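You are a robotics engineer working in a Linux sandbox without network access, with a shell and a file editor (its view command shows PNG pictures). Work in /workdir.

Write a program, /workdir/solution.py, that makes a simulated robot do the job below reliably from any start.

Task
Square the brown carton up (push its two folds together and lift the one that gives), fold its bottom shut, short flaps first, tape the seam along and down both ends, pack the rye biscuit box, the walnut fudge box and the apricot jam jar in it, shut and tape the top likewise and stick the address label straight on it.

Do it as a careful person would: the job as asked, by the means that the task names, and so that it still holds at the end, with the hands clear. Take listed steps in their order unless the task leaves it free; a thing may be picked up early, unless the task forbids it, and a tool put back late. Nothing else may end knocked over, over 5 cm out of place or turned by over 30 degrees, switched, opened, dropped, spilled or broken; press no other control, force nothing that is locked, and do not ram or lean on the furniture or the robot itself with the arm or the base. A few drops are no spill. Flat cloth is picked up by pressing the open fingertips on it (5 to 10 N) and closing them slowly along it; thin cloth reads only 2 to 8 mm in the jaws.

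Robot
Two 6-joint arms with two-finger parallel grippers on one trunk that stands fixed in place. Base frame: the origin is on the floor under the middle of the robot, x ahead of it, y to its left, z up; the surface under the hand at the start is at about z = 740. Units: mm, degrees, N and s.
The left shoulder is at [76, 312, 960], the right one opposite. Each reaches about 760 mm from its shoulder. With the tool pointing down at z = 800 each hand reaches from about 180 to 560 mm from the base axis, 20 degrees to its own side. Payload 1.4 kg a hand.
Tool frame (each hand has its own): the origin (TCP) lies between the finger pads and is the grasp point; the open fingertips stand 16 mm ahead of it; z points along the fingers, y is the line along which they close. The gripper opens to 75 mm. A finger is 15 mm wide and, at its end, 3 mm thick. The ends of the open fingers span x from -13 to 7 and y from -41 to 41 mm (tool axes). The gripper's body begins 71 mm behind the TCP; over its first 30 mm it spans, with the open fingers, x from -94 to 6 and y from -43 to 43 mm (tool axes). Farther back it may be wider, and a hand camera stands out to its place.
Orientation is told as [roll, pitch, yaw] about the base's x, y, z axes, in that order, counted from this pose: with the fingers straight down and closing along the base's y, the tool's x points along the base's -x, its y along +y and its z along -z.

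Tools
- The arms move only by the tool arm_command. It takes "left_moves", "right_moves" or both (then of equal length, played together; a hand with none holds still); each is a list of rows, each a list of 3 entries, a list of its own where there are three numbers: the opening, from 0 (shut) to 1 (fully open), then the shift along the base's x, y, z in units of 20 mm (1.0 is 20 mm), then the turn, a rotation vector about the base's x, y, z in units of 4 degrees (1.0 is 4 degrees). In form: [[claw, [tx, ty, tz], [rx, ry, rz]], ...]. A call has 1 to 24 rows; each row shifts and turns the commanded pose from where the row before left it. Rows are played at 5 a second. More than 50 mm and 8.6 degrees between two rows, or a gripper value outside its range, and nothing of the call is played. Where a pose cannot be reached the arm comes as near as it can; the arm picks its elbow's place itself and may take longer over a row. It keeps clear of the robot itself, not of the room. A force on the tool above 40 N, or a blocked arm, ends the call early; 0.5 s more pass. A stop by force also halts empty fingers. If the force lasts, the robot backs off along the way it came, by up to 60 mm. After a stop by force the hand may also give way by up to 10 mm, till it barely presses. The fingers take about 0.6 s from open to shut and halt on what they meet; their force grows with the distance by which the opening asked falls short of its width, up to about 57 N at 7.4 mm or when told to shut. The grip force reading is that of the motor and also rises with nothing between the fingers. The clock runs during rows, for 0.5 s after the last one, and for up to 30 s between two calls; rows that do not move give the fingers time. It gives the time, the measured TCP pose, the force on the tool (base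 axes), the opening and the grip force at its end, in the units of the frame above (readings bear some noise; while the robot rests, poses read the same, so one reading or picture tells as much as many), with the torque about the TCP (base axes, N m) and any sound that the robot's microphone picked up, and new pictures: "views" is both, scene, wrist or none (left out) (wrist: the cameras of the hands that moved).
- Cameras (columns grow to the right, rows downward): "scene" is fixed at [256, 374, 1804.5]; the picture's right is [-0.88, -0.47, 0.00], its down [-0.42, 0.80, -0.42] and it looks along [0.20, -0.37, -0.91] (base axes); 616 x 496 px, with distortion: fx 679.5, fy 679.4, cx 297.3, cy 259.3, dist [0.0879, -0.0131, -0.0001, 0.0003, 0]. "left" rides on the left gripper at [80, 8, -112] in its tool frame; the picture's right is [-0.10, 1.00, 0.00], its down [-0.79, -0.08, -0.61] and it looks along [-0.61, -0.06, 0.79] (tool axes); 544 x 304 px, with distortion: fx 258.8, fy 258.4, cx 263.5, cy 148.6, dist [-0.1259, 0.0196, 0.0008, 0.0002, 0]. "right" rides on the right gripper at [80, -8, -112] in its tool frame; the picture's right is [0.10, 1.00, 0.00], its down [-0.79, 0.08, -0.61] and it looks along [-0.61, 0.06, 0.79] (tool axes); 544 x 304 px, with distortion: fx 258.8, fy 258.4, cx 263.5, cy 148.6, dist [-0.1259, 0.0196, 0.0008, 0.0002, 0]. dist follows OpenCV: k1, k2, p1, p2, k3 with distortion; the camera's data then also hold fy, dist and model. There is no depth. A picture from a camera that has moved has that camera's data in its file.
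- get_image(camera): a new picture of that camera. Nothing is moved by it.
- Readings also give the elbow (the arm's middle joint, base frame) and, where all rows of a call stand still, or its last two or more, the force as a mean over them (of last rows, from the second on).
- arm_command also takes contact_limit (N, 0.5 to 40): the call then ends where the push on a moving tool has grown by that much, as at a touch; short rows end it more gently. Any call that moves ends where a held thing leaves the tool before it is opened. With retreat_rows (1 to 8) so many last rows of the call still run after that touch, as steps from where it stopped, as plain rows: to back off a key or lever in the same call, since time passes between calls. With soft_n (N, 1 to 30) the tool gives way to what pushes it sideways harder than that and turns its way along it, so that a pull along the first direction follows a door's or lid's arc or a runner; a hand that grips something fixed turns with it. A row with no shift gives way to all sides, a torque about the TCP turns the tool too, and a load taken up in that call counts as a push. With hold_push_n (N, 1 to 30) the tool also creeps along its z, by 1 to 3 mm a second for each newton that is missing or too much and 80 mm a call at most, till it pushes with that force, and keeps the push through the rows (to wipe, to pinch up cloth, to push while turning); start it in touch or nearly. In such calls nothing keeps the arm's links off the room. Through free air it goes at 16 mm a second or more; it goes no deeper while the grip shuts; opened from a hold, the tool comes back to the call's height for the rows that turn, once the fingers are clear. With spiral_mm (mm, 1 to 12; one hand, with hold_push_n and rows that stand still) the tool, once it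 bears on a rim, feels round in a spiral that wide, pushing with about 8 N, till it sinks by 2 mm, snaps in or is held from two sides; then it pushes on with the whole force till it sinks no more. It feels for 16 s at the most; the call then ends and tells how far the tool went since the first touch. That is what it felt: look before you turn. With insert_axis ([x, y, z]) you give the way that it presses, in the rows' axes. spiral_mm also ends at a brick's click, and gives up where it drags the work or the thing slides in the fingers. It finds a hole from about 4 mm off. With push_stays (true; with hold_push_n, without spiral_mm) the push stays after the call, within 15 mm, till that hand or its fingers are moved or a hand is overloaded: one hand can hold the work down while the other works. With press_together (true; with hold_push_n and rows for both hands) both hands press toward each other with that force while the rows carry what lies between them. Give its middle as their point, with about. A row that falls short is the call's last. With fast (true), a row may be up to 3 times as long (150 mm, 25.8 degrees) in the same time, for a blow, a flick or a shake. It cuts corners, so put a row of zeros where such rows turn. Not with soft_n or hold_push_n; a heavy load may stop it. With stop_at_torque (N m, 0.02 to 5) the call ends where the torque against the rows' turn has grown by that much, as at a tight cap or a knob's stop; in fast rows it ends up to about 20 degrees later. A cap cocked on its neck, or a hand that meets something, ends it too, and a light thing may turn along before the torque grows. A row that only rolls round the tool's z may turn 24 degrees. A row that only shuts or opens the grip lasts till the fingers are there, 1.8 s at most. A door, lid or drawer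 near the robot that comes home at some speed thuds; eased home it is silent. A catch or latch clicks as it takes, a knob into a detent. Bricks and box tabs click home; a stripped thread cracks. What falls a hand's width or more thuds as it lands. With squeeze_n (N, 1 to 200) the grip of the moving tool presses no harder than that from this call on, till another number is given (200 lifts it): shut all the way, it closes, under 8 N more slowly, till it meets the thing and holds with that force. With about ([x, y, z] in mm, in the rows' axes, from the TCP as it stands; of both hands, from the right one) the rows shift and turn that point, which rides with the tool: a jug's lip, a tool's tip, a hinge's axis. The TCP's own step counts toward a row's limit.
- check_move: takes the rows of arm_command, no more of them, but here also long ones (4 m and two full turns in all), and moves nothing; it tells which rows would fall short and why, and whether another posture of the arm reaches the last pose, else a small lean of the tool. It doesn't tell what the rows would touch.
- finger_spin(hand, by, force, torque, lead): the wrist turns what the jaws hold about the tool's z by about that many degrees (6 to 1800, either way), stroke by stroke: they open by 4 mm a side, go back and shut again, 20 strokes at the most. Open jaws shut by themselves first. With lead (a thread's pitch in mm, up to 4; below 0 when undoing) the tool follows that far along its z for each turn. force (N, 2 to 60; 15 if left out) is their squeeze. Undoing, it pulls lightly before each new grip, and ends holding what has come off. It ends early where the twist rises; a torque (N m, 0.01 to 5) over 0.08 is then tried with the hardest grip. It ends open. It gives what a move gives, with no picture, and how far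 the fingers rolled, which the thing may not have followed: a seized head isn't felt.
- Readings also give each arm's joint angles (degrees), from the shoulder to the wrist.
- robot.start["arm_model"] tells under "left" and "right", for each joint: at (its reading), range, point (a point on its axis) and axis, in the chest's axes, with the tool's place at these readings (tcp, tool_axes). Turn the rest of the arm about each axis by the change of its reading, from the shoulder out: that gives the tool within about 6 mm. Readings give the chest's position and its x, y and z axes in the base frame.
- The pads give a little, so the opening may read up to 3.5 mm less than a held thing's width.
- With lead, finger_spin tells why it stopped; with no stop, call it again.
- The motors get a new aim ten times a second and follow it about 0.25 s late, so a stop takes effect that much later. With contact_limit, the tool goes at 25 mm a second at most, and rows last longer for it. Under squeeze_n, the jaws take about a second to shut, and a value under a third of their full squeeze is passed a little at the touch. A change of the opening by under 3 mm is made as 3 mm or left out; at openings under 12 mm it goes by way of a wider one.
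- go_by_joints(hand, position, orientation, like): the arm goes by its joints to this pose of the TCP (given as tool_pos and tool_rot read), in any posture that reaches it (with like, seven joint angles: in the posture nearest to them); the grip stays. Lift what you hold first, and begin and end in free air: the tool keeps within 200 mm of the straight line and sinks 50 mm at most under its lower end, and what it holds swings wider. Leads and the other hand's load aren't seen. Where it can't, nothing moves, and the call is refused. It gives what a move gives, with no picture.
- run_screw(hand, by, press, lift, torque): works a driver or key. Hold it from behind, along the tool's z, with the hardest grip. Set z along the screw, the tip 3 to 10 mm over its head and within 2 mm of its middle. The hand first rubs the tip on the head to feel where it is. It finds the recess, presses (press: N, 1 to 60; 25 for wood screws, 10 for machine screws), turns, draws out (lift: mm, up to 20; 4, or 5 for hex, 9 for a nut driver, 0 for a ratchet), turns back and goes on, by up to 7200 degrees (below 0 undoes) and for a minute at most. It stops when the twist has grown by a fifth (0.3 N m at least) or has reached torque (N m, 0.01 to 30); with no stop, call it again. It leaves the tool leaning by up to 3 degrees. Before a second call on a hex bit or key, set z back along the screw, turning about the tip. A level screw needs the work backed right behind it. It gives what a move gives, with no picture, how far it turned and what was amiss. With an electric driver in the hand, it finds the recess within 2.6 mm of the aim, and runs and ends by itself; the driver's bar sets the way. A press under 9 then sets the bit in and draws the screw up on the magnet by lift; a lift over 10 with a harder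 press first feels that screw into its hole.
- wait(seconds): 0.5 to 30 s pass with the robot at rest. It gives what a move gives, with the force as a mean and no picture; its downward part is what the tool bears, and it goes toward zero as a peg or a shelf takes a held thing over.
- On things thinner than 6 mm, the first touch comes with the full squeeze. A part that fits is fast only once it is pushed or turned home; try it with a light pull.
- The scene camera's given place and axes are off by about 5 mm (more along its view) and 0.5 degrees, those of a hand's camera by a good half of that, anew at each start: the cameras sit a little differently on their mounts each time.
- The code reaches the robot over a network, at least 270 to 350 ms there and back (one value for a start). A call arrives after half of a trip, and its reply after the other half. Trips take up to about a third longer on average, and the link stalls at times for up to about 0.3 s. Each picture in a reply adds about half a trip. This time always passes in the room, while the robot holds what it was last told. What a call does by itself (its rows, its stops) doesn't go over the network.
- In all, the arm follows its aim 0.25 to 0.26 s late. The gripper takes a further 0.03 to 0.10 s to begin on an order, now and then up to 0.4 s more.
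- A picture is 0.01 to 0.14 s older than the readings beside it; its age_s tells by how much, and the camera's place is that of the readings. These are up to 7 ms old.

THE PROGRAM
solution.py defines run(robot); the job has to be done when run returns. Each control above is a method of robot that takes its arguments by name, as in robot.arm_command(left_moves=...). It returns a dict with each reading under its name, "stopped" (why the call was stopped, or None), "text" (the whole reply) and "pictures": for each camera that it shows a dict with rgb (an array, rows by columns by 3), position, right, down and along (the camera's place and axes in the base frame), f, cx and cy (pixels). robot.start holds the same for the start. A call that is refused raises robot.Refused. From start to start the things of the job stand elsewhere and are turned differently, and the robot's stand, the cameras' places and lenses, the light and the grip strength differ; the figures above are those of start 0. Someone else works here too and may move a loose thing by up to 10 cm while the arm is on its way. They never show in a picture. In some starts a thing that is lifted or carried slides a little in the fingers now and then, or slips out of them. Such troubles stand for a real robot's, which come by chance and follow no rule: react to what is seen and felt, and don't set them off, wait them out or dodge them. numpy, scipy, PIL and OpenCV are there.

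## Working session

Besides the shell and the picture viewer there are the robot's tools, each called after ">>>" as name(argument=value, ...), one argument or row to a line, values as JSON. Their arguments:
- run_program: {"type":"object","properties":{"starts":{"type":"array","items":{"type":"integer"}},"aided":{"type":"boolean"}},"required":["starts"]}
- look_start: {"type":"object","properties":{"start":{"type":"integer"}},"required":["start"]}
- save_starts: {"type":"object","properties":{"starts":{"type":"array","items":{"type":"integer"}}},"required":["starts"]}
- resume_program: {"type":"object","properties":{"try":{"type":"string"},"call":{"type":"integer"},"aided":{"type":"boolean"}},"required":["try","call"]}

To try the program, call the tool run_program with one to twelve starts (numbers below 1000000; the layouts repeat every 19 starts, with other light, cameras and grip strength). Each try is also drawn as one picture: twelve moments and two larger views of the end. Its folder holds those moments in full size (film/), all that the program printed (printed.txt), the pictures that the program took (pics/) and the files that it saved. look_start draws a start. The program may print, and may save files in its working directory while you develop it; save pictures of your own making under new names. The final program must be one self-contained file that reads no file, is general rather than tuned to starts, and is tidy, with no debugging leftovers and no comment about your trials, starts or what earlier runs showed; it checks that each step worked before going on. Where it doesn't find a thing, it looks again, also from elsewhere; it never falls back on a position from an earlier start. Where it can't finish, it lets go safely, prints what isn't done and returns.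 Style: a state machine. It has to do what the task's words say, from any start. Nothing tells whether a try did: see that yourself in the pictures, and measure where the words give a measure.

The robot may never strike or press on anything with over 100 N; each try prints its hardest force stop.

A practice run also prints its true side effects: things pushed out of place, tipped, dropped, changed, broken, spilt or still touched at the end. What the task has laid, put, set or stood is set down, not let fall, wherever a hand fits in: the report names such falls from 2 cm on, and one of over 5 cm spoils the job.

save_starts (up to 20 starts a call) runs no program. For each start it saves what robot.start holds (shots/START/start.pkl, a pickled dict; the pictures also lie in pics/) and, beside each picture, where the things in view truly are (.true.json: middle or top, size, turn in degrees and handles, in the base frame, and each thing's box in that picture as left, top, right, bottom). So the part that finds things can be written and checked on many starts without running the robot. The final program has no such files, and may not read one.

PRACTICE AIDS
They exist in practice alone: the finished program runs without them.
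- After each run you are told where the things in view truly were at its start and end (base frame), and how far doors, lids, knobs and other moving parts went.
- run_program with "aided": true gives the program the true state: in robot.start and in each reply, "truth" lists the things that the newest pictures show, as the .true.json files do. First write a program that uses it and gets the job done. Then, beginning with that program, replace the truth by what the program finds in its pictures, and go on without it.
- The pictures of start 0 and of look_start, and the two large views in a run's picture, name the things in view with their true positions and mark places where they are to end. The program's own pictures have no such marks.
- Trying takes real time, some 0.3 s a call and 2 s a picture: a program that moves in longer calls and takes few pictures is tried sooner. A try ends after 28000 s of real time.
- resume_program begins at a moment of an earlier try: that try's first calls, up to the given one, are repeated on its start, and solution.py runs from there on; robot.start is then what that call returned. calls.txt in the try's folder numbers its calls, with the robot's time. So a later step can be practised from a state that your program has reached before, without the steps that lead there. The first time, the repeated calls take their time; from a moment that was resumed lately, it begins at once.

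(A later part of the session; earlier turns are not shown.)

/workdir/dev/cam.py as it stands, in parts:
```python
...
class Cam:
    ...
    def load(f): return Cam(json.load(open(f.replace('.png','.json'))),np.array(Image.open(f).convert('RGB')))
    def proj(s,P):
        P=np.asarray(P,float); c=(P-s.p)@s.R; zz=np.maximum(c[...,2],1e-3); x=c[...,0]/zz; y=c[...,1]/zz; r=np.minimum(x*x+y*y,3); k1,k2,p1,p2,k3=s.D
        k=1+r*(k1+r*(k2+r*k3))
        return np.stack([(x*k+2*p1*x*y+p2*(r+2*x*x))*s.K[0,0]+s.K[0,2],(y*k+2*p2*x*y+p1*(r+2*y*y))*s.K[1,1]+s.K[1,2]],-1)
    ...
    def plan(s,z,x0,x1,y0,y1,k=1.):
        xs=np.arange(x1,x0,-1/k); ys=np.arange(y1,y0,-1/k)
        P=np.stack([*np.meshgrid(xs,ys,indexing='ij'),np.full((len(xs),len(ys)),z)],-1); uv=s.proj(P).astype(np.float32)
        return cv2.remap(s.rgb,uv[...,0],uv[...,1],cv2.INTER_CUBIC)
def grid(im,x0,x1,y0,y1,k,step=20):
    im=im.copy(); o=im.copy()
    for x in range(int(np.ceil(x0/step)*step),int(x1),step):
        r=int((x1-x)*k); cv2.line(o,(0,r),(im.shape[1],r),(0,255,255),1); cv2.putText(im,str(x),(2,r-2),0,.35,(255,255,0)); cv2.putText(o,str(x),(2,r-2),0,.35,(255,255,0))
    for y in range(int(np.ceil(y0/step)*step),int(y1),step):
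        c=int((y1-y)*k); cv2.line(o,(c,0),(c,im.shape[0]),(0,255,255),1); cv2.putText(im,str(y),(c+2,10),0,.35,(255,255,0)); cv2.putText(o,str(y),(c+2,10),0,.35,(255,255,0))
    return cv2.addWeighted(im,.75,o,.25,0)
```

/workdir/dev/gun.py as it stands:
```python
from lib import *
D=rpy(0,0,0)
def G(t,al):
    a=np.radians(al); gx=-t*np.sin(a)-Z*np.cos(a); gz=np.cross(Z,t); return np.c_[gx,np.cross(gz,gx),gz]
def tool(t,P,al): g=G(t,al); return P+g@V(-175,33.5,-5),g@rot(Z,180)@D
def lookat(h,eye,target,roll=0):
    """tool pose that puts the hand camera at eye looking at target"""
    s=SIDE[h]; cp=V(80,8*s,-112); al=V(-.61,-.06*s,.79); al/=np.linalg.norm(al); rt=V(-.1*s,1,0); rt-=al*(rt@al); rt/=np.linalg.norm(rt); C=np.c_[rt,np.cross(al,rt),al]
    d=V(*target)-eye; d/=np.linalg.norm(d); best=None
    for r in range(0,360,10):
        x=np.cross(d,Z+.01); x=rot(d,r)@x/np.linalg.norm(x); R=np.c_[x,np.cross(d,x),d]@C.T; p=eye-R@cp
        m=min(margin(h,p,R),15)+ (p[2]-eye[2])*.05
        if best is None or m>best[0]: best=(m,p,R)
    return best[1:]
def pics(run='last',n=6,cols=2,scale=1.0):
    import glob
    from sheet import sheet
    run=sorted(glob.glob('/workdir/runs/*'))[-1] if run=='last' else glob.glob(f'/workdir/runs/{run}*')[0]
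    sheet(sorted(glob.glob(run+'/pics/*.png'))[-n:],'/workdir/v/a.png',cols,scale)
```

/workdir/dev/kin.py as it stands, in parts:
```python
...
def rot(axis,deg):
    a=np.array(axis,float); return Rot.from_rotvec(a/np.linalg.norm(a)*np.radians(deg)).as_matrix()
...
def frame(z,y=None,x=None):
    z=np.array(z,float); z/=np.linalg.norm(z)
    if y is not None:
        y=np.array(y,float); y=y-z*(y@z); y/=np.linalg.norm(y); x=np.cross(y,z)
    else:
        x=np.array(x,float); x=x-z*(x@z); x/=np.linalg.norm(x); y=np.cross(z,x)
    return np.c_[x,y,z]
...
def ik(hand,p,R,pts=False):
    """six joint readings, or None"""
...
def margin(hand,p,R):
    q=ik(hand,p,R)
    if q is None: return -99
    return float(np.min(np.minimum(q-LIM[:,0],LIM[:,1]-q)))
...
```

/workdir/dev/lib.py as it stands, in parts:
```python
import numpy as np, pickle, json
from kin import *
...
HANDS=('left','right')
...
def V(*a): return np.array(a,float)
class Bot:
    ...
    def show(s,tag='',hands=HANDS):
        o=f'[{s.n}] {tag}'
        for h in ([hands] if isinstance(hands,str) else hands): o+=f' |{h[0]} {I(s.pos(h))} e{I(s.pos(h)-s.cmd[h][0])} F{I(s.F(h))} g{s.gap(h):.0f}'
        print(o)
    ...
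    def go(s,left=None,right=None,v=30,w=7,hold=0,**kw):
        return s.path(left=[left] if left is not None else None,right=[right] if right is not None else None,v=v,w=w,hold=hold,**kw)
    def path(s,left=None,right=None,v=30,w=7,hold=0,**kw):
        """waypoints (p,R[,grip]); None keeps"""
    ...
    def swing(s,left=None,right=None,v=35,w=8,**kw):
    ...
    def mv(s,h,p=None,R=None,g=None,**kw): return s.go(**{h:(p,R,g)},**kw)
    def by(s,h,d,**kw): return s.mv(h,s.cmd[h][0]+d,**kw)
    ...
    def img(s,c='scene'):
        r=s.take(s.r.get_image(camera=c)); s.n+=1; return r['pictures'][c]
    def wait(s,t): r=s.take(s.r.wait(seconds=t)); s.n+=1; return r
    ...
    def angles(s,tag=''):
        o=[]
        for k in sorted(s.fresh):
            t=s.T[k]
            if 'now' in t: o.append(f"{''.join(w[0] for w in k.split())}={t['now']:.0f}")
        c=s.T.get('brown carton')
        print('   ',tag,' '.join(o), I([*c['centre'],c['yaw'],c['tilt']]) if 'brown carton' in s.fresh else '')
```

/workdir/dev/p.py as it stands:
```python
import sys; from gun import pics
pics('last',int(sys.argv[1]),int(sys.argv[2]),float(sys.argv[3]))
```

View /workdir/v/a.png

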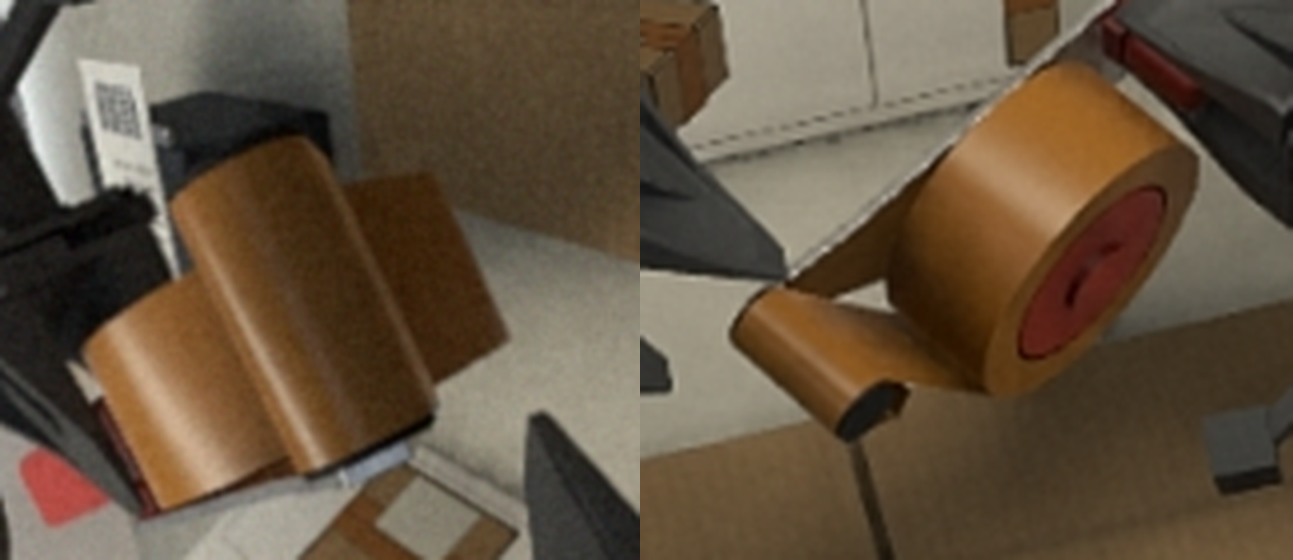

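```bash
cd /workdir; python3 - <<'E'
import sys; sys.path.insert(0,'dev')
from cam import *
ims=[]
for n in ('005','009','012','017','020','025','028'):
    c=Cam.load(f'runs/003_start7/pics/{n}_right.png'); uv=c.proj(np.array([527,-505,790.]))
    print(n,c.p,uv)
    if 0<uv[0]<544 and 0<uv[1]<304: ims.append(grid(c.plan(793,360,560,-550,-380,2.5),360,560,-550,-380,2.5))
Image.fromarray(np.hstack(ims[:3])).save('v/a.png')
E
```

```text
005 [ 417.1 -501.3  959.3] [244.5191529  124.82479383]
009 [ 360.7 -499.3  908. ] [243.44250238 117.30803401]
012 [ 311.4 -500.4  848.9] [247.06297675  95.21323248]
017 [ 497.8 -569.   953.5] [227.11574264  81.70628071]
020 [ 487.2 -624.1  954.1] [233.45367461  54.88244433]
025 [ 476.5 -405.1  969.7] [290.3070974  122.23792616]
028 [ 490.4 -312.9  899.8] [294.36453964 119.34853919]
```

View /workdir/v/a.png

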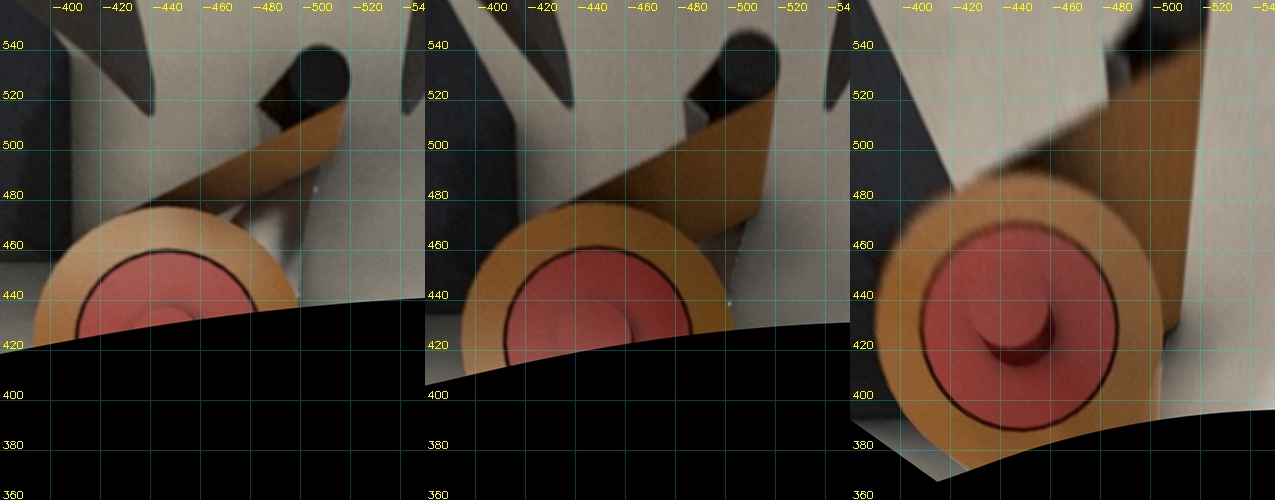

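```bash
cd /workdir; cat > solution.py <<'E'
import sys; sys.path.insert(0,'/workdir/dev')
from gun import *
def run(robot):
    b=Bot(robot); b.verb=200
    b.by('right',V(0,0,30))
    t=rot(Z,180)@X
    for al,P in ((0,V(385,50,800)),(50,V(420,50,800)),(-30,V(385,50,800))):
        b.swing(right=tool(t,P+V(0,0,40),al)); b.img(); print(b.T['red tape gun'])
        for z in (770,755,740):
            P[2]=z; b.mv('right',*tool(t,P,al),v=8); b.show(z,'right'); print(b.last['right_wrist_torque'])
        b.wait(2)
        P=P+t*50; b.mv('right',*tool(t,P,al),v=5); b.show('drawn','right'); print(b.last['right_wrist_torque'])
        P[2]=810; b.mv('right',*tool(t,P,al),v=8); b.show('up','right'); b.img(); b.angles()
if __name__=='__main__':
    for al,x in ((0,335),(50,370),(-30,385)): print(ik('right',*tool(-X,V(x,50,740),al)))
E
python3 solution.py
```

```text
[ 31.5  33.6 131.4 -74.9  31.5   0. ]
[  49.    41.4  156.6 -108.    49.   -50. ]
[ 22.2  60.   88.9 -59.   22.2  30. ]
```

>>> resume_program(
  try="022_start7",
  call=19,
  aided=true,
)

```text
start 7: the program ran to its end; ended at 61 s after 13 calls; force stops 0; side effects: parcel gun is still touched; picture: runs/027_start7/film.png
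truly, at the start (base frame, mm): brown carton middle [359.0, 25.0, 742.0], turned -90.0 degrees; rye biscuit box middle [400.0, 240.0, 760.0], turned -90.0 degrees; brown carton inside top [312.0, 25.0, 818.0], turned -90.0 degrees; walnut fudge box middle [305.0, 212.0, 758.0], turned -80.0 degrees; apricot jam jar middle [495.0, 230.0, 765.0], turned -90.0 degrees; address label middle [485.0, -320.0, 815.0], turned -90.0 degrees; brown carton back wall middle [359.0, -125.0, 751.0], turned to 178.0 degrees (shut 90.0, open 0.0); brown carton back bottom flap middle [268.0, -125.0, 751.0], turned to 0.0 degrees (shut 90.0, open 0.0); brown carton back top flap middle [451.0, -125.0, 751.0], turned to 0.0 degrees (shut 90.0, open 0.0); brown carton front bottom flap middle [268.0, 25.0, 742.0], turned to 0.0 degrees (shut 90.0, open 0.0); brown carton left wall middle [359.0, 50.0, 748.0], turned to 2.0 degrees (shut 90.0, open 0.0); brown carton left bottom flap middle [272.0, 50.0, 748.0], turned to 0.0 degrees (shut 90.0, open 0.0); brown carton left top flap middle [447.0, 50.0, 748.0], turned to 0.0 degrees (shut 90.0, open 0.0); brown carton front top flap middle [451.0, 25.0, 742.0], turned to 0.0 degrees (shut 90.0, open 0.0); label feeder middle [515.0, -320.0, 777.0], turned -90.0 degrees; red tape gun middle [386.0, -455.0, 769.0], turned 0.0 degrees
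truly, at the end (base frame, mm): brown carton middle [359.0, 25.0, 742.0], turned -90.0 degrees; rye biscuit box middle [400.0, 240.0, 760.0], turned -90.0 degrees; brown carton inside top [312.0, 25.0, 818.0], turned -90.0 degrees; walnut fudge box middle [305.0, 212.0, 758.0], turned -80.0 degrees; apricot jam jar middle [495.0, 230.0, 765.0], turned -90.0 degrees; address label middle [485.0, -320.0, 815.0], turned -90.0 degrees; red tape gun middle [341.0, 46.0, 945.0], turned -11.0 degrees; brown carton left bottom flap middle [272.0, 50.0, 748.0], turned to 0.0 degrees (shut 90.0, open 0.0); brown carton left wall middle [359.0, 50.0, 748.0], turned to 2.0 degrees (shut 90.0, open 0.0); brown carton front bottom flap middle [268.0, 25.0, 742.0], turned to 0.0 degrees (shut 90.0, open 0.0); brown carton left top flap middle [447.0, 50.0, 748.0], turned to 0.0 degrees (shut 90.0, open 0.0); brown carton front top flap middle [451.0, 25.0, 742.0], turned to 0.0 degrees (shut 90.0, open 0.0); brown carton back bottom flap middle [268.0, -125.0, 751.0], turned to 0.0 degrees (shut 90.0, open 0.0); brown carton back wall middle [359.0, -125.0, 751.0], turned to 178.0 degrees (shut 90.0, open 0.0); brown carton back top flap middle [451.0, -125.0, 751.0], turned to 0.0 degrees (shut 90.0, open 0.0); parcel leaflet middle [705.0, -70.0, 873.0], turned -90.0 degrees
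truly, parts that move: brown carton back wall turns from 90 (shut) to 0 (open) degrees: 178 at the start, 178 to 178 on the way, 178 at the end; brown carton back bottom flap turns from 90 (shut) to 0 (open) degrees: 0 at the start, 0 to 0 on the way, 0 at the end; brown carton back top flap turns from 90 (shut) to 0 (open) degrees: 0 at the start, 0 to 0 on the way, 0 at the end; brown carton front bottom flap turns from 90 (shut) to 0 (open) degrees: 0 at the start, 0 to 0 on the way, 0 at the end; brown carton left wall turns from 90 (shut) to 0 (open) degrees: 2 at the start, 2 to 2 on the way, 2 at the end; brown carton left bottom flap turns from 90 (shut) to 0 (open) degrees: 0 at the start, 0 to 0 on the way, 0 at the end; brown carton left top flap turns from 90 (shut) to 0 (open) degrees: 0 at the start, 0 to 0 on the way, 0 at the end; brown carton front top flap turns from 90 (shut) to 0 (open) degrees: 0 at the start, 0 to 0 on the way, 0 at the end
/workdir/dev/lib.py:42: UserWarning: Gimbal lock detected. Setting third angle to zero since it is not possible to uniquely determine all angles.
  s.log(tr)
{'name': 'red tape gun', 'centre': [434.0, 51.0, 970.0], 'size': [307.0, 125.0, 58.0], 'yaw': -138.0, 'tilt': 85, 'foot_top_z': [810.0, 1131.0], 'handles': [[425.0, 59.0, 1065.0]]}
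[5] 770 |r (416,57,940) e(-3,2,-5) F(-2,-1,-3) g22
[0.06, 0.1, -0.01]
[6] 755 |r (416,58,935) e(-2,3,5) F(0,-1,4) g22
[-0.08, 0.3, 0.0]
[7] 740 |r (417,60,934) e(-1,5,19) F(-1,-2,10) g22
[-0.25, 0.73, 0.0]
[9] drawn |r (374,61,937) e(5,6,22) F(3,0,7) g22
[-0.22, 0.29, 0.02]
[10] up |r (366,57,977) e(-2,2,-8) F(-1,-1,-6) g22
     bbf=0 btf=0 bw=178 fbf=0 ftf=0 lbf=0 ltf=0 lw=2 (359,25,742,-90,0)
{'name': 'red tape gun', 'centre': [341.0, 46.0, 945.0], 'size': [307.0, 125.0, 58.0], 'yaw': -11.0, 'tilt': 83, 'foot_top_z': [788.0, 1102.0], 'handles': [[265.0, 57.0, 1001.0]]}
  LIMIT right [307.5  55.  915.9] [ -90.  -40. -180.] [ 41.4  29.8 150.2 -90.   41.4 -50. ]
```

```bash
cd /workdir; python3 dev/p.py 6 3 0.8
```

```text
(no output)
```

View /workdir/v/a.png

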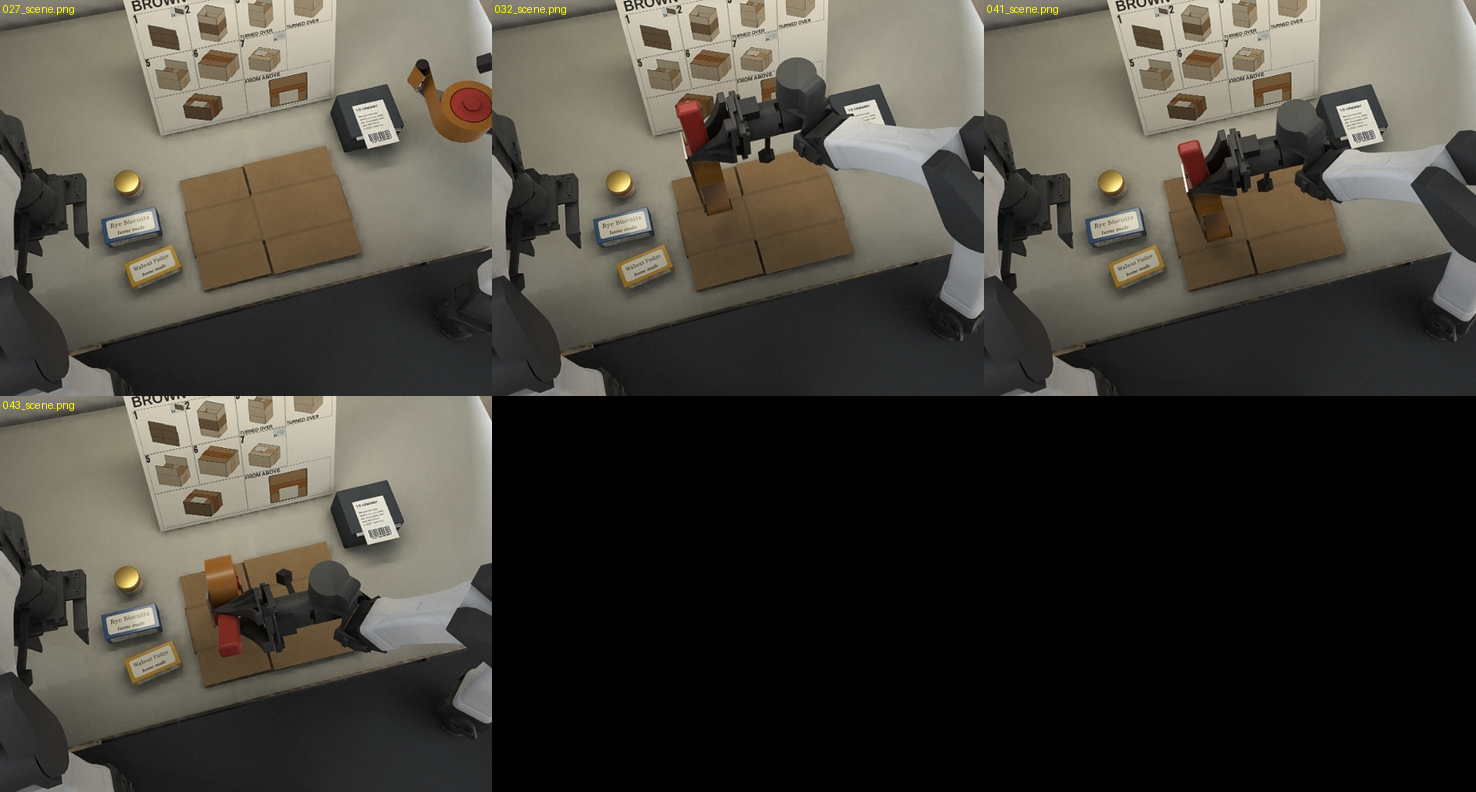

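```bash
cd /workdir; sed -i 's/^import numpy as np, pickle, json/import numpy as np, pickle, json, warnings; warnings.simplefilter("ignore")/' dev/lib.py; cat > solution.py <<'E'
import sys; sys.path.insert(0,'/workdir/dev')
from gun import *
CASES=((90,55,V(450,-70,800)),(90,75,V(450,-70,800)),(180,-32,V(400,50,800)))
def run(robot):
    b=Bot(robot); b.verb=200
    b.by('right',V(0,0,30))
    for T,al,P in CASES:
        t=rot(Z,T)@X
        b.swing(right=tool(t,P+V(0,0,60),al))
        for z in (770,745,725):
            P[2]=z; b.mv('right',*tool(t,P,al),v=8); b.show(z,'right'); print(b.last['right_wrist_torque'])
        b.wait(2)
        P=P+t*60; b.mv('right',*tool(t,P,al),v=5); b.show('drawn','right'); print(b.last['right_wrist_torque'])
        P[2]=830; b.mv('right',*tool(t,P,al),v=8); b.show('up','right'); b.img(); b.angles()
if __name__=='__main__':
    for T,al,P in CASES: print(ik('right',*tool(rot(Z,T)@X,V(P[0],P[1],725),al)))
E
python3 solution.py
```

```text
[ 59.6  59.5 103.  -72.6 149.6 -55. ]
[ 62.2  75.9  84.3 -70.2 152.2 -75. ]
[ 21.3  66.4  80.5 -56.9  21.3  32. ]
```

>>> resume_program(
  try="022_start7",
  call=19,
  aided=true,
)

```text
start 7: the program ran to its end; ended at 101 s after 26 calls; force stops 0; side effects: parcel gun is still touched; picture: runs/028_start7/film.png
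truly, at the start (base frame, mm): brown carton middle [359.0, 25.0, 742.0], turned -90.0 degrees; rye biscuit box middle [400.0, 240.0, 760.0], turned -90.0 degrees; brown carton inside top [312.0, 25.0, 818.0], turned -90.0 degrees; walnut fudge box middle [305.0, 212.0, 758.0], turned -80.0 degrees; apricot jam jar middle [495.0, 230.0, 765.0], turned -90.0 degrees; address label middle [485.0, -320.0, 815.0], turned -90.0 degrees; brown carton back wall middle [359.0, -125.0, 751.0], turned to 178.0 degrees (shut 90.0, open 0.0); brown carton back bottom flap middle [268.0, -125.0, 751.0], turned to 0.0 degrees (shut 90.0, open 0.0); brown carton back top flap middle [451.0, -125.0, 751.0], turned to 0.0 degrees (shut 90.0, open 0.0); brown carton front bottom flap middle [268.0, 25.0, 742.0], turned to 0.0 degrees (shut 90.0, open 0.0); brown carton left wall middle [359.0, 50.0, 748.0], turned to 2.0 degrees (shut 90.0, open 0.0); brown carton left bottom flap middle [272.0, 50.0, 748.0], turned to 0.0 degrees (shut 90.0, open 0.0); brown carton left top flap middle [447.0, 50.0, 748.0], turned to 0.0 degrees (shut 90.0, open 0.0); brown carton front top flap middle [451.0, 25.0, 742.0], turned to 0.0 degrees (shut 90.0, open 0.0); label feeder middle [515.0, -320.0, 777.0], turned -90.0 degrees; red tape gun middle [386.0, -455.0, 769.0], turned 0.0 degrees
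truly, at the end (base frame, mm): brown carton middle [359.0, 25.0, 742.0], turned -90.0 degrees; rye biscuit box middle [406.0, 294.0, 760.0], turned -91.0 degrees; brown carton inside top [312.0, 25.0, 818.0], turned -90.0 degrees; walnut fudge box middle [305.0, 212.0, 758.0], turned -80.0 degrees; apricot jam jar middle [495.0, 230.0, 765.0], turned -90.0 degrees; address label middle [485.0, -320.0, 815.0], turned -90.0 degrees; red tape gun middle [463.0, 47.0, 919.0], turned -161.0 degrees; brown carton left top flap middle [447.0, 50.0, 748.0], turned to 0.3 degrees (shut 90.0, open 0.0); brown carton front top flap middle [451.0, 25.0, 742.0], turned to 0.0 degrees (shut 90.0, open 0.0); brown carton left wall middle [359.0, 50.0, 748.0], turned to 2.0 degrees (shut 90.0, open 0.0); brown carton back top flap middle [451.0, -125.0, 751.0], turned to 0.4 degrees (shut 90.0, open 0.0); brown carton left bottom flap middle [272.0, 50.0, 748.0], turned to 0.0 degrees (shut 90.0, open 0.0); brown carton front bottom flap middle [268.0, 25.0, 742.0], turned to 0.0 degrees (shut 90.0, open 0.0); brown carton back wall middle [359.0, -125.0, 751.0], turned to 178.0 degrees (shut 90.0, open 0.0); parcel leaflet middle [705.0, -70.0, 873.0], turned -90.0 degrees; brown carton back bottom flap middle [268.0, -125.0, 751.0], turned to 0.0 degrees (shut 90.0, open 0.0)
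truly, parts that move: brown carton back wall turns from 90 (shut) to 0 (open) degrees: 178 at the start, 178 to 178 on the way, 178 at the end; brown carton back bottom flap turns from 90 (shut) to 0 (open) degrees: 0 at the start, 0 to 0 on the way, 0 at the end; brown carton back top flap turns from 90 (shut) to 0 (open) degrees: 0 at the start, 0 to 0.4 on the way, 0.4 at the end; brown carton front bottom flap turns from 90 (shut) to 0 (open) degrees: 0 at the start, 0 to 0 on the way, 0 at the end; brown carton left wall turns from 90 (shut) to 0 (open) degrees: 2 at the start, 2 to 2 on the way, 2 at the end; brown carton left bottom flap turns from 90 (shut) to 0 (open) degrees: 0 at the start, 0 to 0 on the way, 0 at the end; brown carton left top flap turns from 90 (shut) to 0 (open) degrees: 0 at the start, 0 to 0.4 on the way, 0.3 at the end; brown carton front top flap turns from 90 (shut) to 0 (open) degrees: 0 at the start, 0 to 0.1 on the way, 0 at the end
[4] 770 |r (454,59,898) e(-1,5,0) F(-1,0,-2) g22
[0.21, -0.05, -0.02]
[5] 745 |r (455,57,879) e(0,2,7) F(-2,-2,4) g22
[-0.52, 0.12, -0.01]
[6] 725 |r (456,55,865) e(1,1,12) F(-2,0,8) g22
[-1.17, 0.27, -0.06]
[8] drawn |r (455,112,864) e(0,-2,11) F(-1,-4,6) g22
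[-1.12, 0.18, 0.09]
[9] up |r (455,118,955) e(0,4,-3) F(0,0,-6) g22
     bbf=0 btf=0 bw=178 fbf=-0 ftf=0 lbf=0 ltf=0 lw=2 (360,25,742,-90,0)
[12] 770 |r (455,93,847) e(0,3,0) F(-2,-2,-1) g22
[0.25, -0.04, 0.0]
[13] 745 |r (455,93,828) e(0,3,5) F(-1,-1,2) g22
[-0.43, 0.09, -0.06]
[14] 725 |r (456,94,815) e(1,3,13) F(0,2,6) g22
[-0.98, 0.39, -0.08]
[16] drawn |r (457,150,816) e(2,0,14) F(-3,-7,8) g22
[-0.8, 0.34, 0.12]
[17] up |r (455,153,904) e(0,2,-3) F(1,4,-6) g22
     bbf=0 btf=0 bw=178 fbf=-0 ftf=0 lbf=0 ltf=0 lw=2 (360,25,742,-90,0)
[20] 770 |r (521,58,902) e(0,3,1) F(1,0,-3) g22
[0.07, -0.01, -0.02]
[21] 745 |r (520,58,880) e(-1,3,4) F(-4,-2,2) g22
[-0.05, 0.43, -0.01]
[22] 725 |r (520,59,872) e(-1,4,16) F(-2,-2,11) g22
[-0.23, 1.03, 0.02]
[24] drawn |r (463,59,874) e(2,4,18) F(3,1,10) g22
[-0.09, 1.11, 0.07]
[25] up |r (461,57,957) e(0,2,-4) F(0,-1,-5) g22
     bbf=0 btf=0 bw=178 fbf=0 ftf=0 lbf=0 ltf=0 lw=2 (359,25,742,-90,0)
```

```bash
cd /workdir; python3 dev/p.py 3 3 0.8
```

```text
(no output)
```

View /workdir/v/a.png

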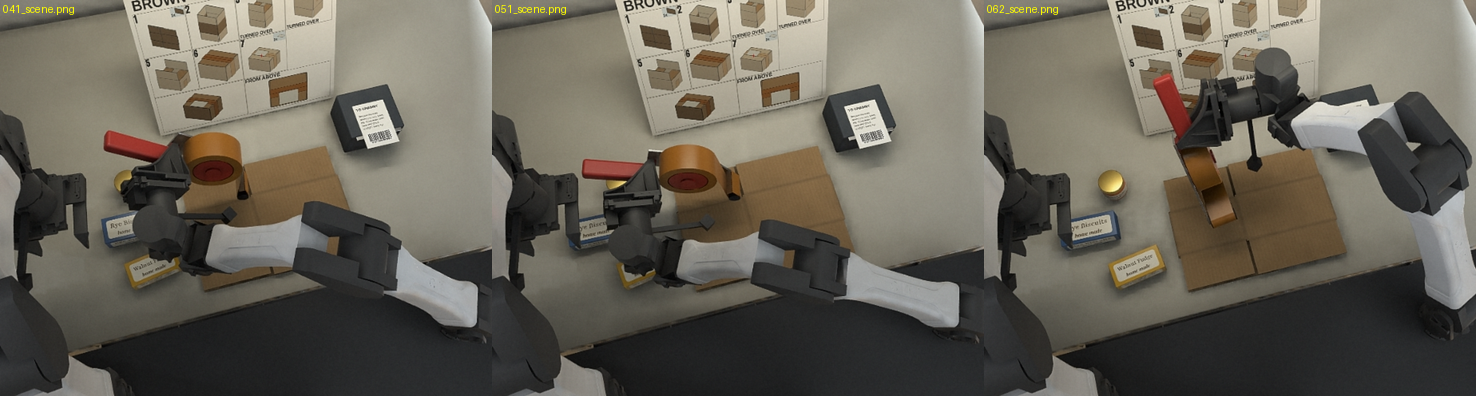

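```bash
cd /workdir; sed -n 34,44p runs/020_start7/calls.txt; cat > solution.py <<'E'
import sys; sys.path.insert(0,'/workdir/dev')
from gun import *
GAM=32; GAP=54
def clamp(c,pitch,half,yaw=0):
    """both hands on the end walls; c is the point between them"""
    out={}
    for h in HANDS:
        s=SIDE[h]; g=np.radians(GAM); Q=rot(Z,yaw)@rot(Y,pitch)
        R=Q@frame(V(np.sin(g),-s*np.cos(g),0),y=-s*Z)
        out[h]=(c+Q@V(0,s*half,0)-R@V(5,0,16),R,GAP/75)
    return out
def run(robot):
    b=Bot(robot); b.verb=200
    b.by('right',V(0,-30,60))
    c=V(351,-128,845)
    k=clamp(c+V(0,0,90),0,140); b.swing(**k)
    b.go(**clamp(c,0,140),v=15); b.img(); b.angles()
    b.go(**clamp(c,0,94),v=8); b.img(); b.show(); b.angles()
    c=V(380,-60,925); b.go(**clamp(c,0,94),v=15); b.img(); b.show(); b.angles()
    P=[clamp(c,p,94) for p in range(0,91,6)]
    b.path(left=[p['left'] for p in P],right=[p['right'] for p in P]); b.img(); b.show(); b.angles()
    c=V(420,-40,866); b.go(**clamp(c+V(0,0,15),90,94),v=15); b.go(**clamp(c,90,94),v=5); b.img(); b.show(); b.angles()
    b.go(**clamp(c,90,130),v=8); b.img(); b.show(); b.angles()
if __name__=='__main__':
    for c,p in ((V(351,-128,845),0),(V(351,-128,935),0),(V(380,-60,925),0),(V(380,-60,925),90),(V(420,-40,866),90)):
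        for half in (94,140):
            k=clamp(c,p,half); print(c,p,[ik(h,*k[h][:2]) for h in HANDS])
E
python3 solution.py
```

```text
34 65.5 s get_image
35 66.0 s get_image
36 70.0 s arm_command
37 70.4 s get_image
38 76.2 s arm_command
39 77.9 s arm_command
40 78.2 s get_image
41 84.2 s wait
42 84.6 s get_image
43 86.8 s arm_command
44 92.3 s arm_command
[ 351. -128.  845.] 0 [array([  33. ,   59.5,  143.4, -112.9,   65. ,   90. ]), array([ -23.5,   61. ,  148.3, -119.3,    8.5,   90. ])]
[ 351. -128.  845.] 0 [array([  24.5,   60.8,  147.9, -118.8,   56.5,   90. ]), array([ -32.2,   63.5,  107.8, -261.2,    0.2,  -90. ])]
[ 351. -128.  935.] 0 [array([ 33. ,  32.4, 150.9, -93.2,  65. ,  90. ]), array([-23.5,  31.2, 156.5, -97.7,   8.5,  90. ])]
[ 351. -128.  935.] 0 [array([ 24.5,  31.3, 156.1, -97.3,  56.5,  90. ]), array([ -32.2,   46.1,  113.2, -249.3,    0.2,  -90. ])]
[380. -60. 925.] 0 [array([ 17.9,  35.4, 151.2, -96.6,  49.9,  90. ]), array([ -7.4,  35. , 153.8, -98.8,  24.6,  90. ])]
[380. -60. 925.] 0 [array([  8.5,  35. , 153.7, -98.7,  40.5,  90. ]), array([-16.9,  35.3, 151.5, -96.9,  15.1,  90. ])]
[380. -60. 925.] 90 [array([ 14.9,  19.5, 123.7,  14.3,  35. , 116.7]), array([ -6.2,  24.5, 114.9,  50.3,  32.5,  78.5])]
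[380. -60. 925.] 90 [array([  7. ,  19.9, 122. ,  27.1,  32.7, 103.1]), array([-14.1,  29.1, 108.9,  63.4,  34.7,  64.6])]
[420. -40. 866.] 90 [array([ 10.3,  35.2, 115.2,  13.6,  33.4, 108.9]), array([ -2.3,  37.9, 109.4,  36.5,  32.1,  85.6])]
[420. -40. 866.] 90 [array([  3.1,  36.2, 112.6,  26.3,  32.1,  95.8]), array([ -9.5,  41.2, 103.6,  50. ,  33.2,  72.4])]
```

```bash
cd /workdir; cat > dev/turn.py <<'E'
from gun import *
GAP=54
def clamp1(h,c,pitch,half,par,yaw=0):
    s=SIDE[h]; g=np.radians(par[0]); Q=rot(Z,yaw)@rot(Y,pitch+par[1])
    R=Q@frame(V(np.sin(g),-s*np.cos(g),0),y=-s*Z)
    return (c+Q@V(0,s*half,0)-R@V(5,0,16),R,GAP/75)
def choose(h,way):
    r=[(min(margin(h,*clamp1(h,c,p,half,(g,p0),yaw)[:2]) for c,p,half,yaw in way),g,p0) for g in range(10,55,5) for p0 in range(-20,80,5)]
    r.sort(reverse=True); return r
if __name__=='__main__':
    for c0 in (V(351,-128,845),V(400,-50,845)):
      for yaw in (0,30):
        c1=V(400,-50,925)
        way=[(c0,0,140,0),(c0,0,94,0),(c1,0,94,0),(c1,45,94,0),(c1,90,94,0),(V(420,-40,866),90,94,yaw),(V(420,-40,866),90,130,yaw)]
        for h in HANDS: print(c0,yaw,h,[(round(a),b,c) for a,b,c in choose(h,way)[:6]])
E
cd dev; python3 turn.py
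```

```text
[ 351. -128.  845.] 0 left [(7, 40, 35), (7, 50, 30), (7, 35, 35), (7, 45, 35), (6, 30, 35), (5, 45, 30)]
[ 351. -128.  845.] 0 right [(13, 45, 20), (12, 40, 20), (11, 35, 25), (11, 30, 25), (9, 40, 25), (9, 35, 20)]
[ 351. -128.  845.] 30 left [(-12, 20, 65), (-13, 25, 70), (-17, 20, 70), (-18, 25, 75), (-19, 20, 60), (-21, 25, 65)]
[ 351. -128.  845.] 30 right [(-58, 45, -5), (-60, 50, -5), (-71, 50, -10), (-72, 45, -10), (-78, 40, -10), (-80, 50, -15)]
[400. -50. 845.] 0 left [(8, 40, 30), (8, 45, 30), (7, 35, 30), (7, 40, 35), (7, 45, 35), (7, 50, 30)]
[400. -50. 845.] 0 right [(12, 30, 25), (12, 30, 20), (12, 25, 25), (11, 35, 25), (11, 25, 20), (9, 40, 25)]
[400. -50. 845.] 30 left [(-12, 20, 65), (-13, 25, 70), (-17, 20, 70), (-18, 25, 75), (-19, 20, 60), (-21, 25, 65)]
[400. -50. 845.] 30 right [(-42, 45, -5), (-46, 50, -5), (-46, 40, -10), (-49, 45, -10), (-51, 35, -15), (-53, 50, -10)]
```

```bash
cd /workdir; cat > solution.py <<'E'
import sys; sys.path.insert(0,'/workdir/dev')
from turn import *
PAR={'left':(40,33),'right':(35,23)}
def clamp(c,p,half): return {h:clamp1(h,c,p,half,PAR[h]) for h in HANDS}
def run(robot):
    b=Bot(robot); b.verb=200
    b.by('right',V(0,-30,60))
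    c=V(351,-128,840)
    k=clamp(c+V(0,0,90),0,135); b.swing(**k)
    b.go(**clamp(c,0,135),v=15); b.img(); b.angles()
    b.go(**clamp(c,0,94),v=8); b.img(); b.show(); b.angles()
    c=V(400,-50,925); b.go(**clamp(c,0,94),v=15); b.img(); b.show(); b.angles()
    P=[clamp(c,p,94) for p in range(0,91,6)]
    b.path(left=[p['left'] for p in P],right=[p['right'] for p in P]); b.img(); b.show(); b.angles()
    c=V(420,-40,866); b.go(**clamp(c+V(0,0,15),90,94),v=15); b.go(**clamp(c,90,94),v=5); b.img(); b.show(); b.angles()
    b.go(**clamp(c,90,130),v=8); b.img(); b.show(); b.angles()
E
```

```text
(no output)
```

>>> resume_program(
  try="020_start7",
  call=42,
  aided=true,
)

```text
start 7: the program ran to its end; ended at 109 s after 15 calls; force stops 0; side effects: parcel left top is still touched; parcel back top is still touched; parcel label feed is still touched; parcel label is still touched; picture: runs/029_start7/film.png
truly, at the start (base frame, mm): brown carton middle [359.0, 25.0, 742.0], turned -90.0 degrees; rye biscuit box middle [400.0, 240.0, 760.0], turned -90.0 degrees; brown carton inside top [312.0, 25.0, 818.0], turned -90.0 degrees; walnut fudge box middle [305.0, 212.0, 758.0], turned -80.0 degrees; apricot jam jar middle [495.0, 230.0, 765.0], turned -90.0 degrees; address label middle [485.0, -320.0, 815.0], turned -90.0 degrees; brown carton back wall middle [359.0, -125.0, 751.0], turned to 178.0 degrees (shut 90.0, open 0.0); brown carton back bottom flap middle [268.0, -125.0, 751.0], turned to 0.0 degrees (shut 90.0, open 0.0); brown carton back top flap middle [451.0, -125.0, 751.0], turned to 0.0 degrees (shut 90.0, open 0.0); brown carton front bottom flap middle [268.0, 25.0, 742.0], turned to 0.0 degrees (shut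 90.0, open 0.0); brown carton left wall middle [359.0, 50.0, 748.0], turned to 2.0 degrees (shut 90.0, open 0.0); brown carton left bottom flap middle [272.0, 50.0, 748.0], turned to 0.0 degrees (shut 90.0, open 0.0); brown carton left top flap middle [447.0, 50.0, 748.0], turned to 0.0 degrees (shut 90.0, open 0.0); brown carton front top flap middle [451.0, 25.0, 742.0], turned to 0.0 degrees (shut 90.0, open 0.0); label feeder middle [515.0, -320.0, 777.0], turned -90.0 degrees; red tape gun middle [386.0, -455.0, 769.0], turned 0.0 degrees
truly, at the end (base frame, mm): brown carton middle [370.0, -5.0, 747.0], turned -91.0 degrees; rye biscuit box middle [400.0, 240.0, 760.0], turned -90.0 degrees; brown carton inside top [330.0, -4.0, 828.0], turned -91.0 degrees; walnut fudge box middle [304.0, 214.0, 758.0], turned -80.0 degrees; address label middle [486.0, -324.0, 815.0], turned -85.0 degrees; brown carton right wall middle [375.0, -114.0, 823.0], turned to 84.7 degrees (shut 90.0, open 0.0); brown carton right top flap middle [462.0, -114.0, 815.0], turned to 1.9 degrees (shut 90.0, open 0.0); brown carton left wall middle [379.0, 90.0, 823.0], turned to 84.7 degrees (shut 90.0, open 0.0); brown carton left top flap middle [466.0, 87.0, 815.0], turned to 1.5 degrees (shut 90.0, open 0.0); brown carton back wall middle [384.0, -19.0, 899.0], turned to 95.3 degrees (shut 90.0, open 0.0); brown carton back top flap middle [474.0, -21.0, 889.0], turned to 1.9 degrees (shut 90.0, open 0.0); brown carton right bottom flap middle [288.0, -112.0, 831.0], turned to 0.0 degrees (shut 90.0, open 0.0); brown carton left bottom flap middle [292.0, 92.0, 831.0], turned to 0.0 degrees (shut 90.0, open 0.0); brown carton back bottom flap middle [293.0, -17.0, 908.0], turned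 to 0.0 degrees (shut 90.0, open 0.0); label feeder middle [515.0, -320.0, 777.0], turned -90.0 degrees; brown carton front top flap middle [461.0, -7.0, 742.0], turned to 5.4 degrees (shut 90.0, open 0.0)
truly, parts that move: brown carton back wall turns from 90 (shut) to 0 (open) degrees: 178 at the start, 45 to 178 on the way, 95.3 at the end; brown carton back bottom flap turns from 90 (shut) to 0 (open) degrees: 0 at the start, 0 to 0 on the way, 0 at the end; brown carton back top flap turns from 90 (shut) to 0 (open) degrees: 0 at the start, 0 to 2 on the way, 1.9 at the end; brown carton front bottom flap turns from 90 (shut) to 0 (open) degrees: 0 at the start, 0 to 0.2 on the way, 0.2 at the end; brown carton left wall turns from 90 (shut) to 0 (open) degrees: 2 at the start, 2 to 135 on the way, 84.7 at the end; brown carton left bottom flap turns from 90 (shut) to 0 (open) degrees: 0 at the start, 0 to 0 on the way, 0 at the end; brown carton left top flap turns from 90 (shut) to 0 (open) degrees: 0 at the start, 0 to 1.5 on the way, 1.5 at the end; brown carton front top flap turns from 90 (shut) to 0 (open) degrees: 0 at the start, 0 to 5.4 on the way, 5.4 at the end
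     bbf=0 btf=-0 bw=105 fbf=0 lbf=0 ltf=1 lw=75 rbf=0 rtf=-0 rw=75 (351,-108,742,-91,0)
[6]  |l (353,-8,841) e(8,11,-3) F(-2,12,4) g54 |r (352,-249,837) e(6,-11,-5) F(0,-10,2) g54
     bbf=0 btf=-0 bw=97 fbf=0 lbf=0 ltf=1 lw=83 rbf=0 rtf=-0 rw=83 (350,-115,742,-87,0)
[8]  |l (392,62,926) e(-2,2,-2) F(1,0,-3) g54 |r (397,-165,920) e(2,-5,-7) F(0,0,-2) g54
     bbf=0 btf=-0 bw=110 fbf=0 lbf=0 ltf=1 lw=70 rbf=0 rtf=-0 rw=70 (389,-58,781,-82,23)
[10]  |l (401,62,930) e(-2,3,0) F(-4,-1,1) g54 |r (403,-165,924) e(1,-5,-5) F(-3,0,0) g54
     bbf=0 btf=-0 bw=106 fbf=0 lbf=0 ltf=1 lw=74 rbf=0 rtf=-0 rw=74 (369,-6,742,-91,0)
[13]  |l (418,70,905) e(-5,0,34) F(-5,13,19) g53 |r (423,-156,903) e(1,-6,33) F(-5,-22,25) g52
     bbf=0 btf=2 bw=103 lbf=0 ltf=1 lw=77 rbf=0 rtf=3 rw=77 (370,-5,747,-91,5)
[15]  |l (421,96,905) e(-2,-9,34) F(-7,-2,15) g53 |r (420,-188,870) e(-2,-2,-1) F(-6,2,3) g53
     bbf=0 btf=2 bw=95 fbf=0 lbf=0 ltf=2 lw=85 rbf=0 rtf=2 rw=85 (370,-5,747,-91,5)
```

```bash
cd /workdir; python3 dev/p.py 6 3 0.7
```

```text
(no output)
```

View /workdir/v/a.png

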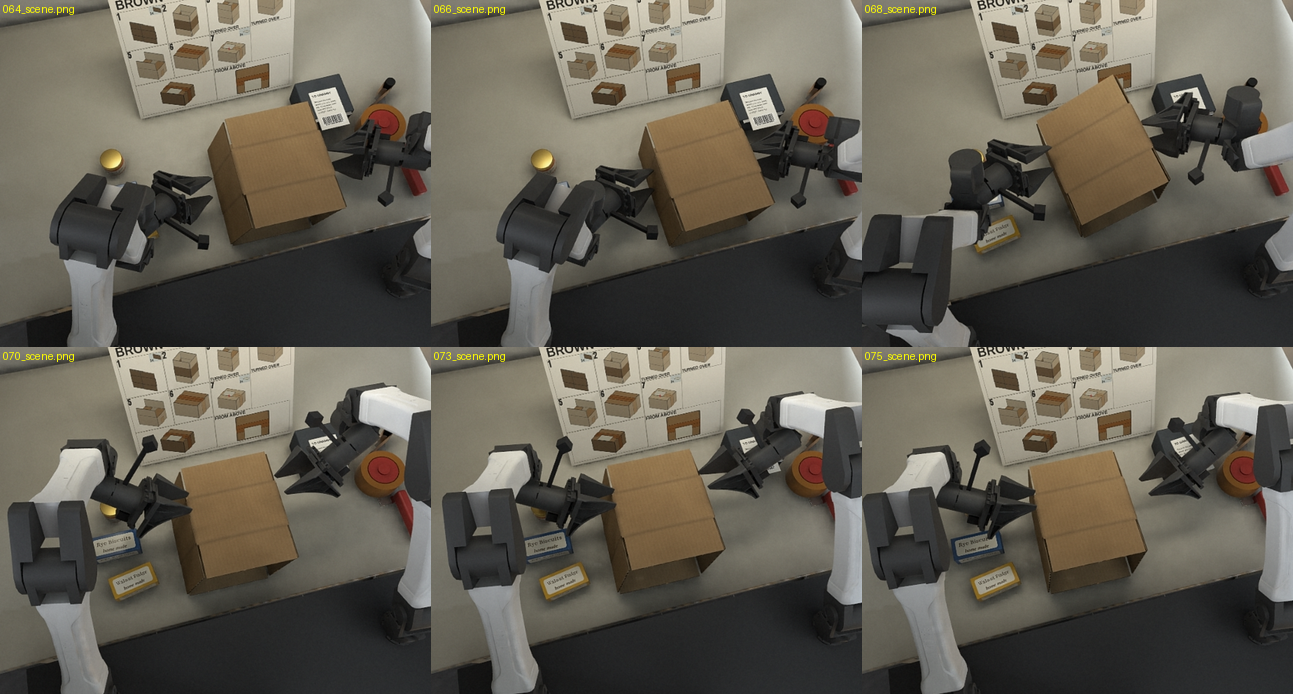

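```bash
cd /workdir; cat > solution.py <<'E'
import sys; sys.path.insert(0,'/workdir/dev')
from turn import *
import turn
turn.GAP=72
PAR={'left':(30,33),'right':(30,23)}
def clamp(c,p,half): return {h:clamp1(h,c,p,half,PAR[h]) for h in HANDS}
def run(robot):
    b=Bot(robot); b.verb=200
    b.by('right',V(0,-30,60))
    c=V(351,-122,832)
    k=clamp(c+V(0,0,90),0,130); b.swing(**k)
    b.go(**clamp(c,0,130),v=15); b.img(); b.angles()
    for half in (108,104,100):
        b.go(**clamp(c,0,half),v=8); b.img(); b.show(half); b.angles()
    for dz in (10,20,40):
        b.go(**clamp(c+dz*Z,0,half),v=8); b.img(); b.show(dz); b.angles()
    b.wait(5); b.img(); b.show(dz); b.angles()
    c=V(400,-50,925); b.go(**clamp(c,0,half),v=15); b.img(); b.show(); b.angles()
E
```

```text
(no output)
```

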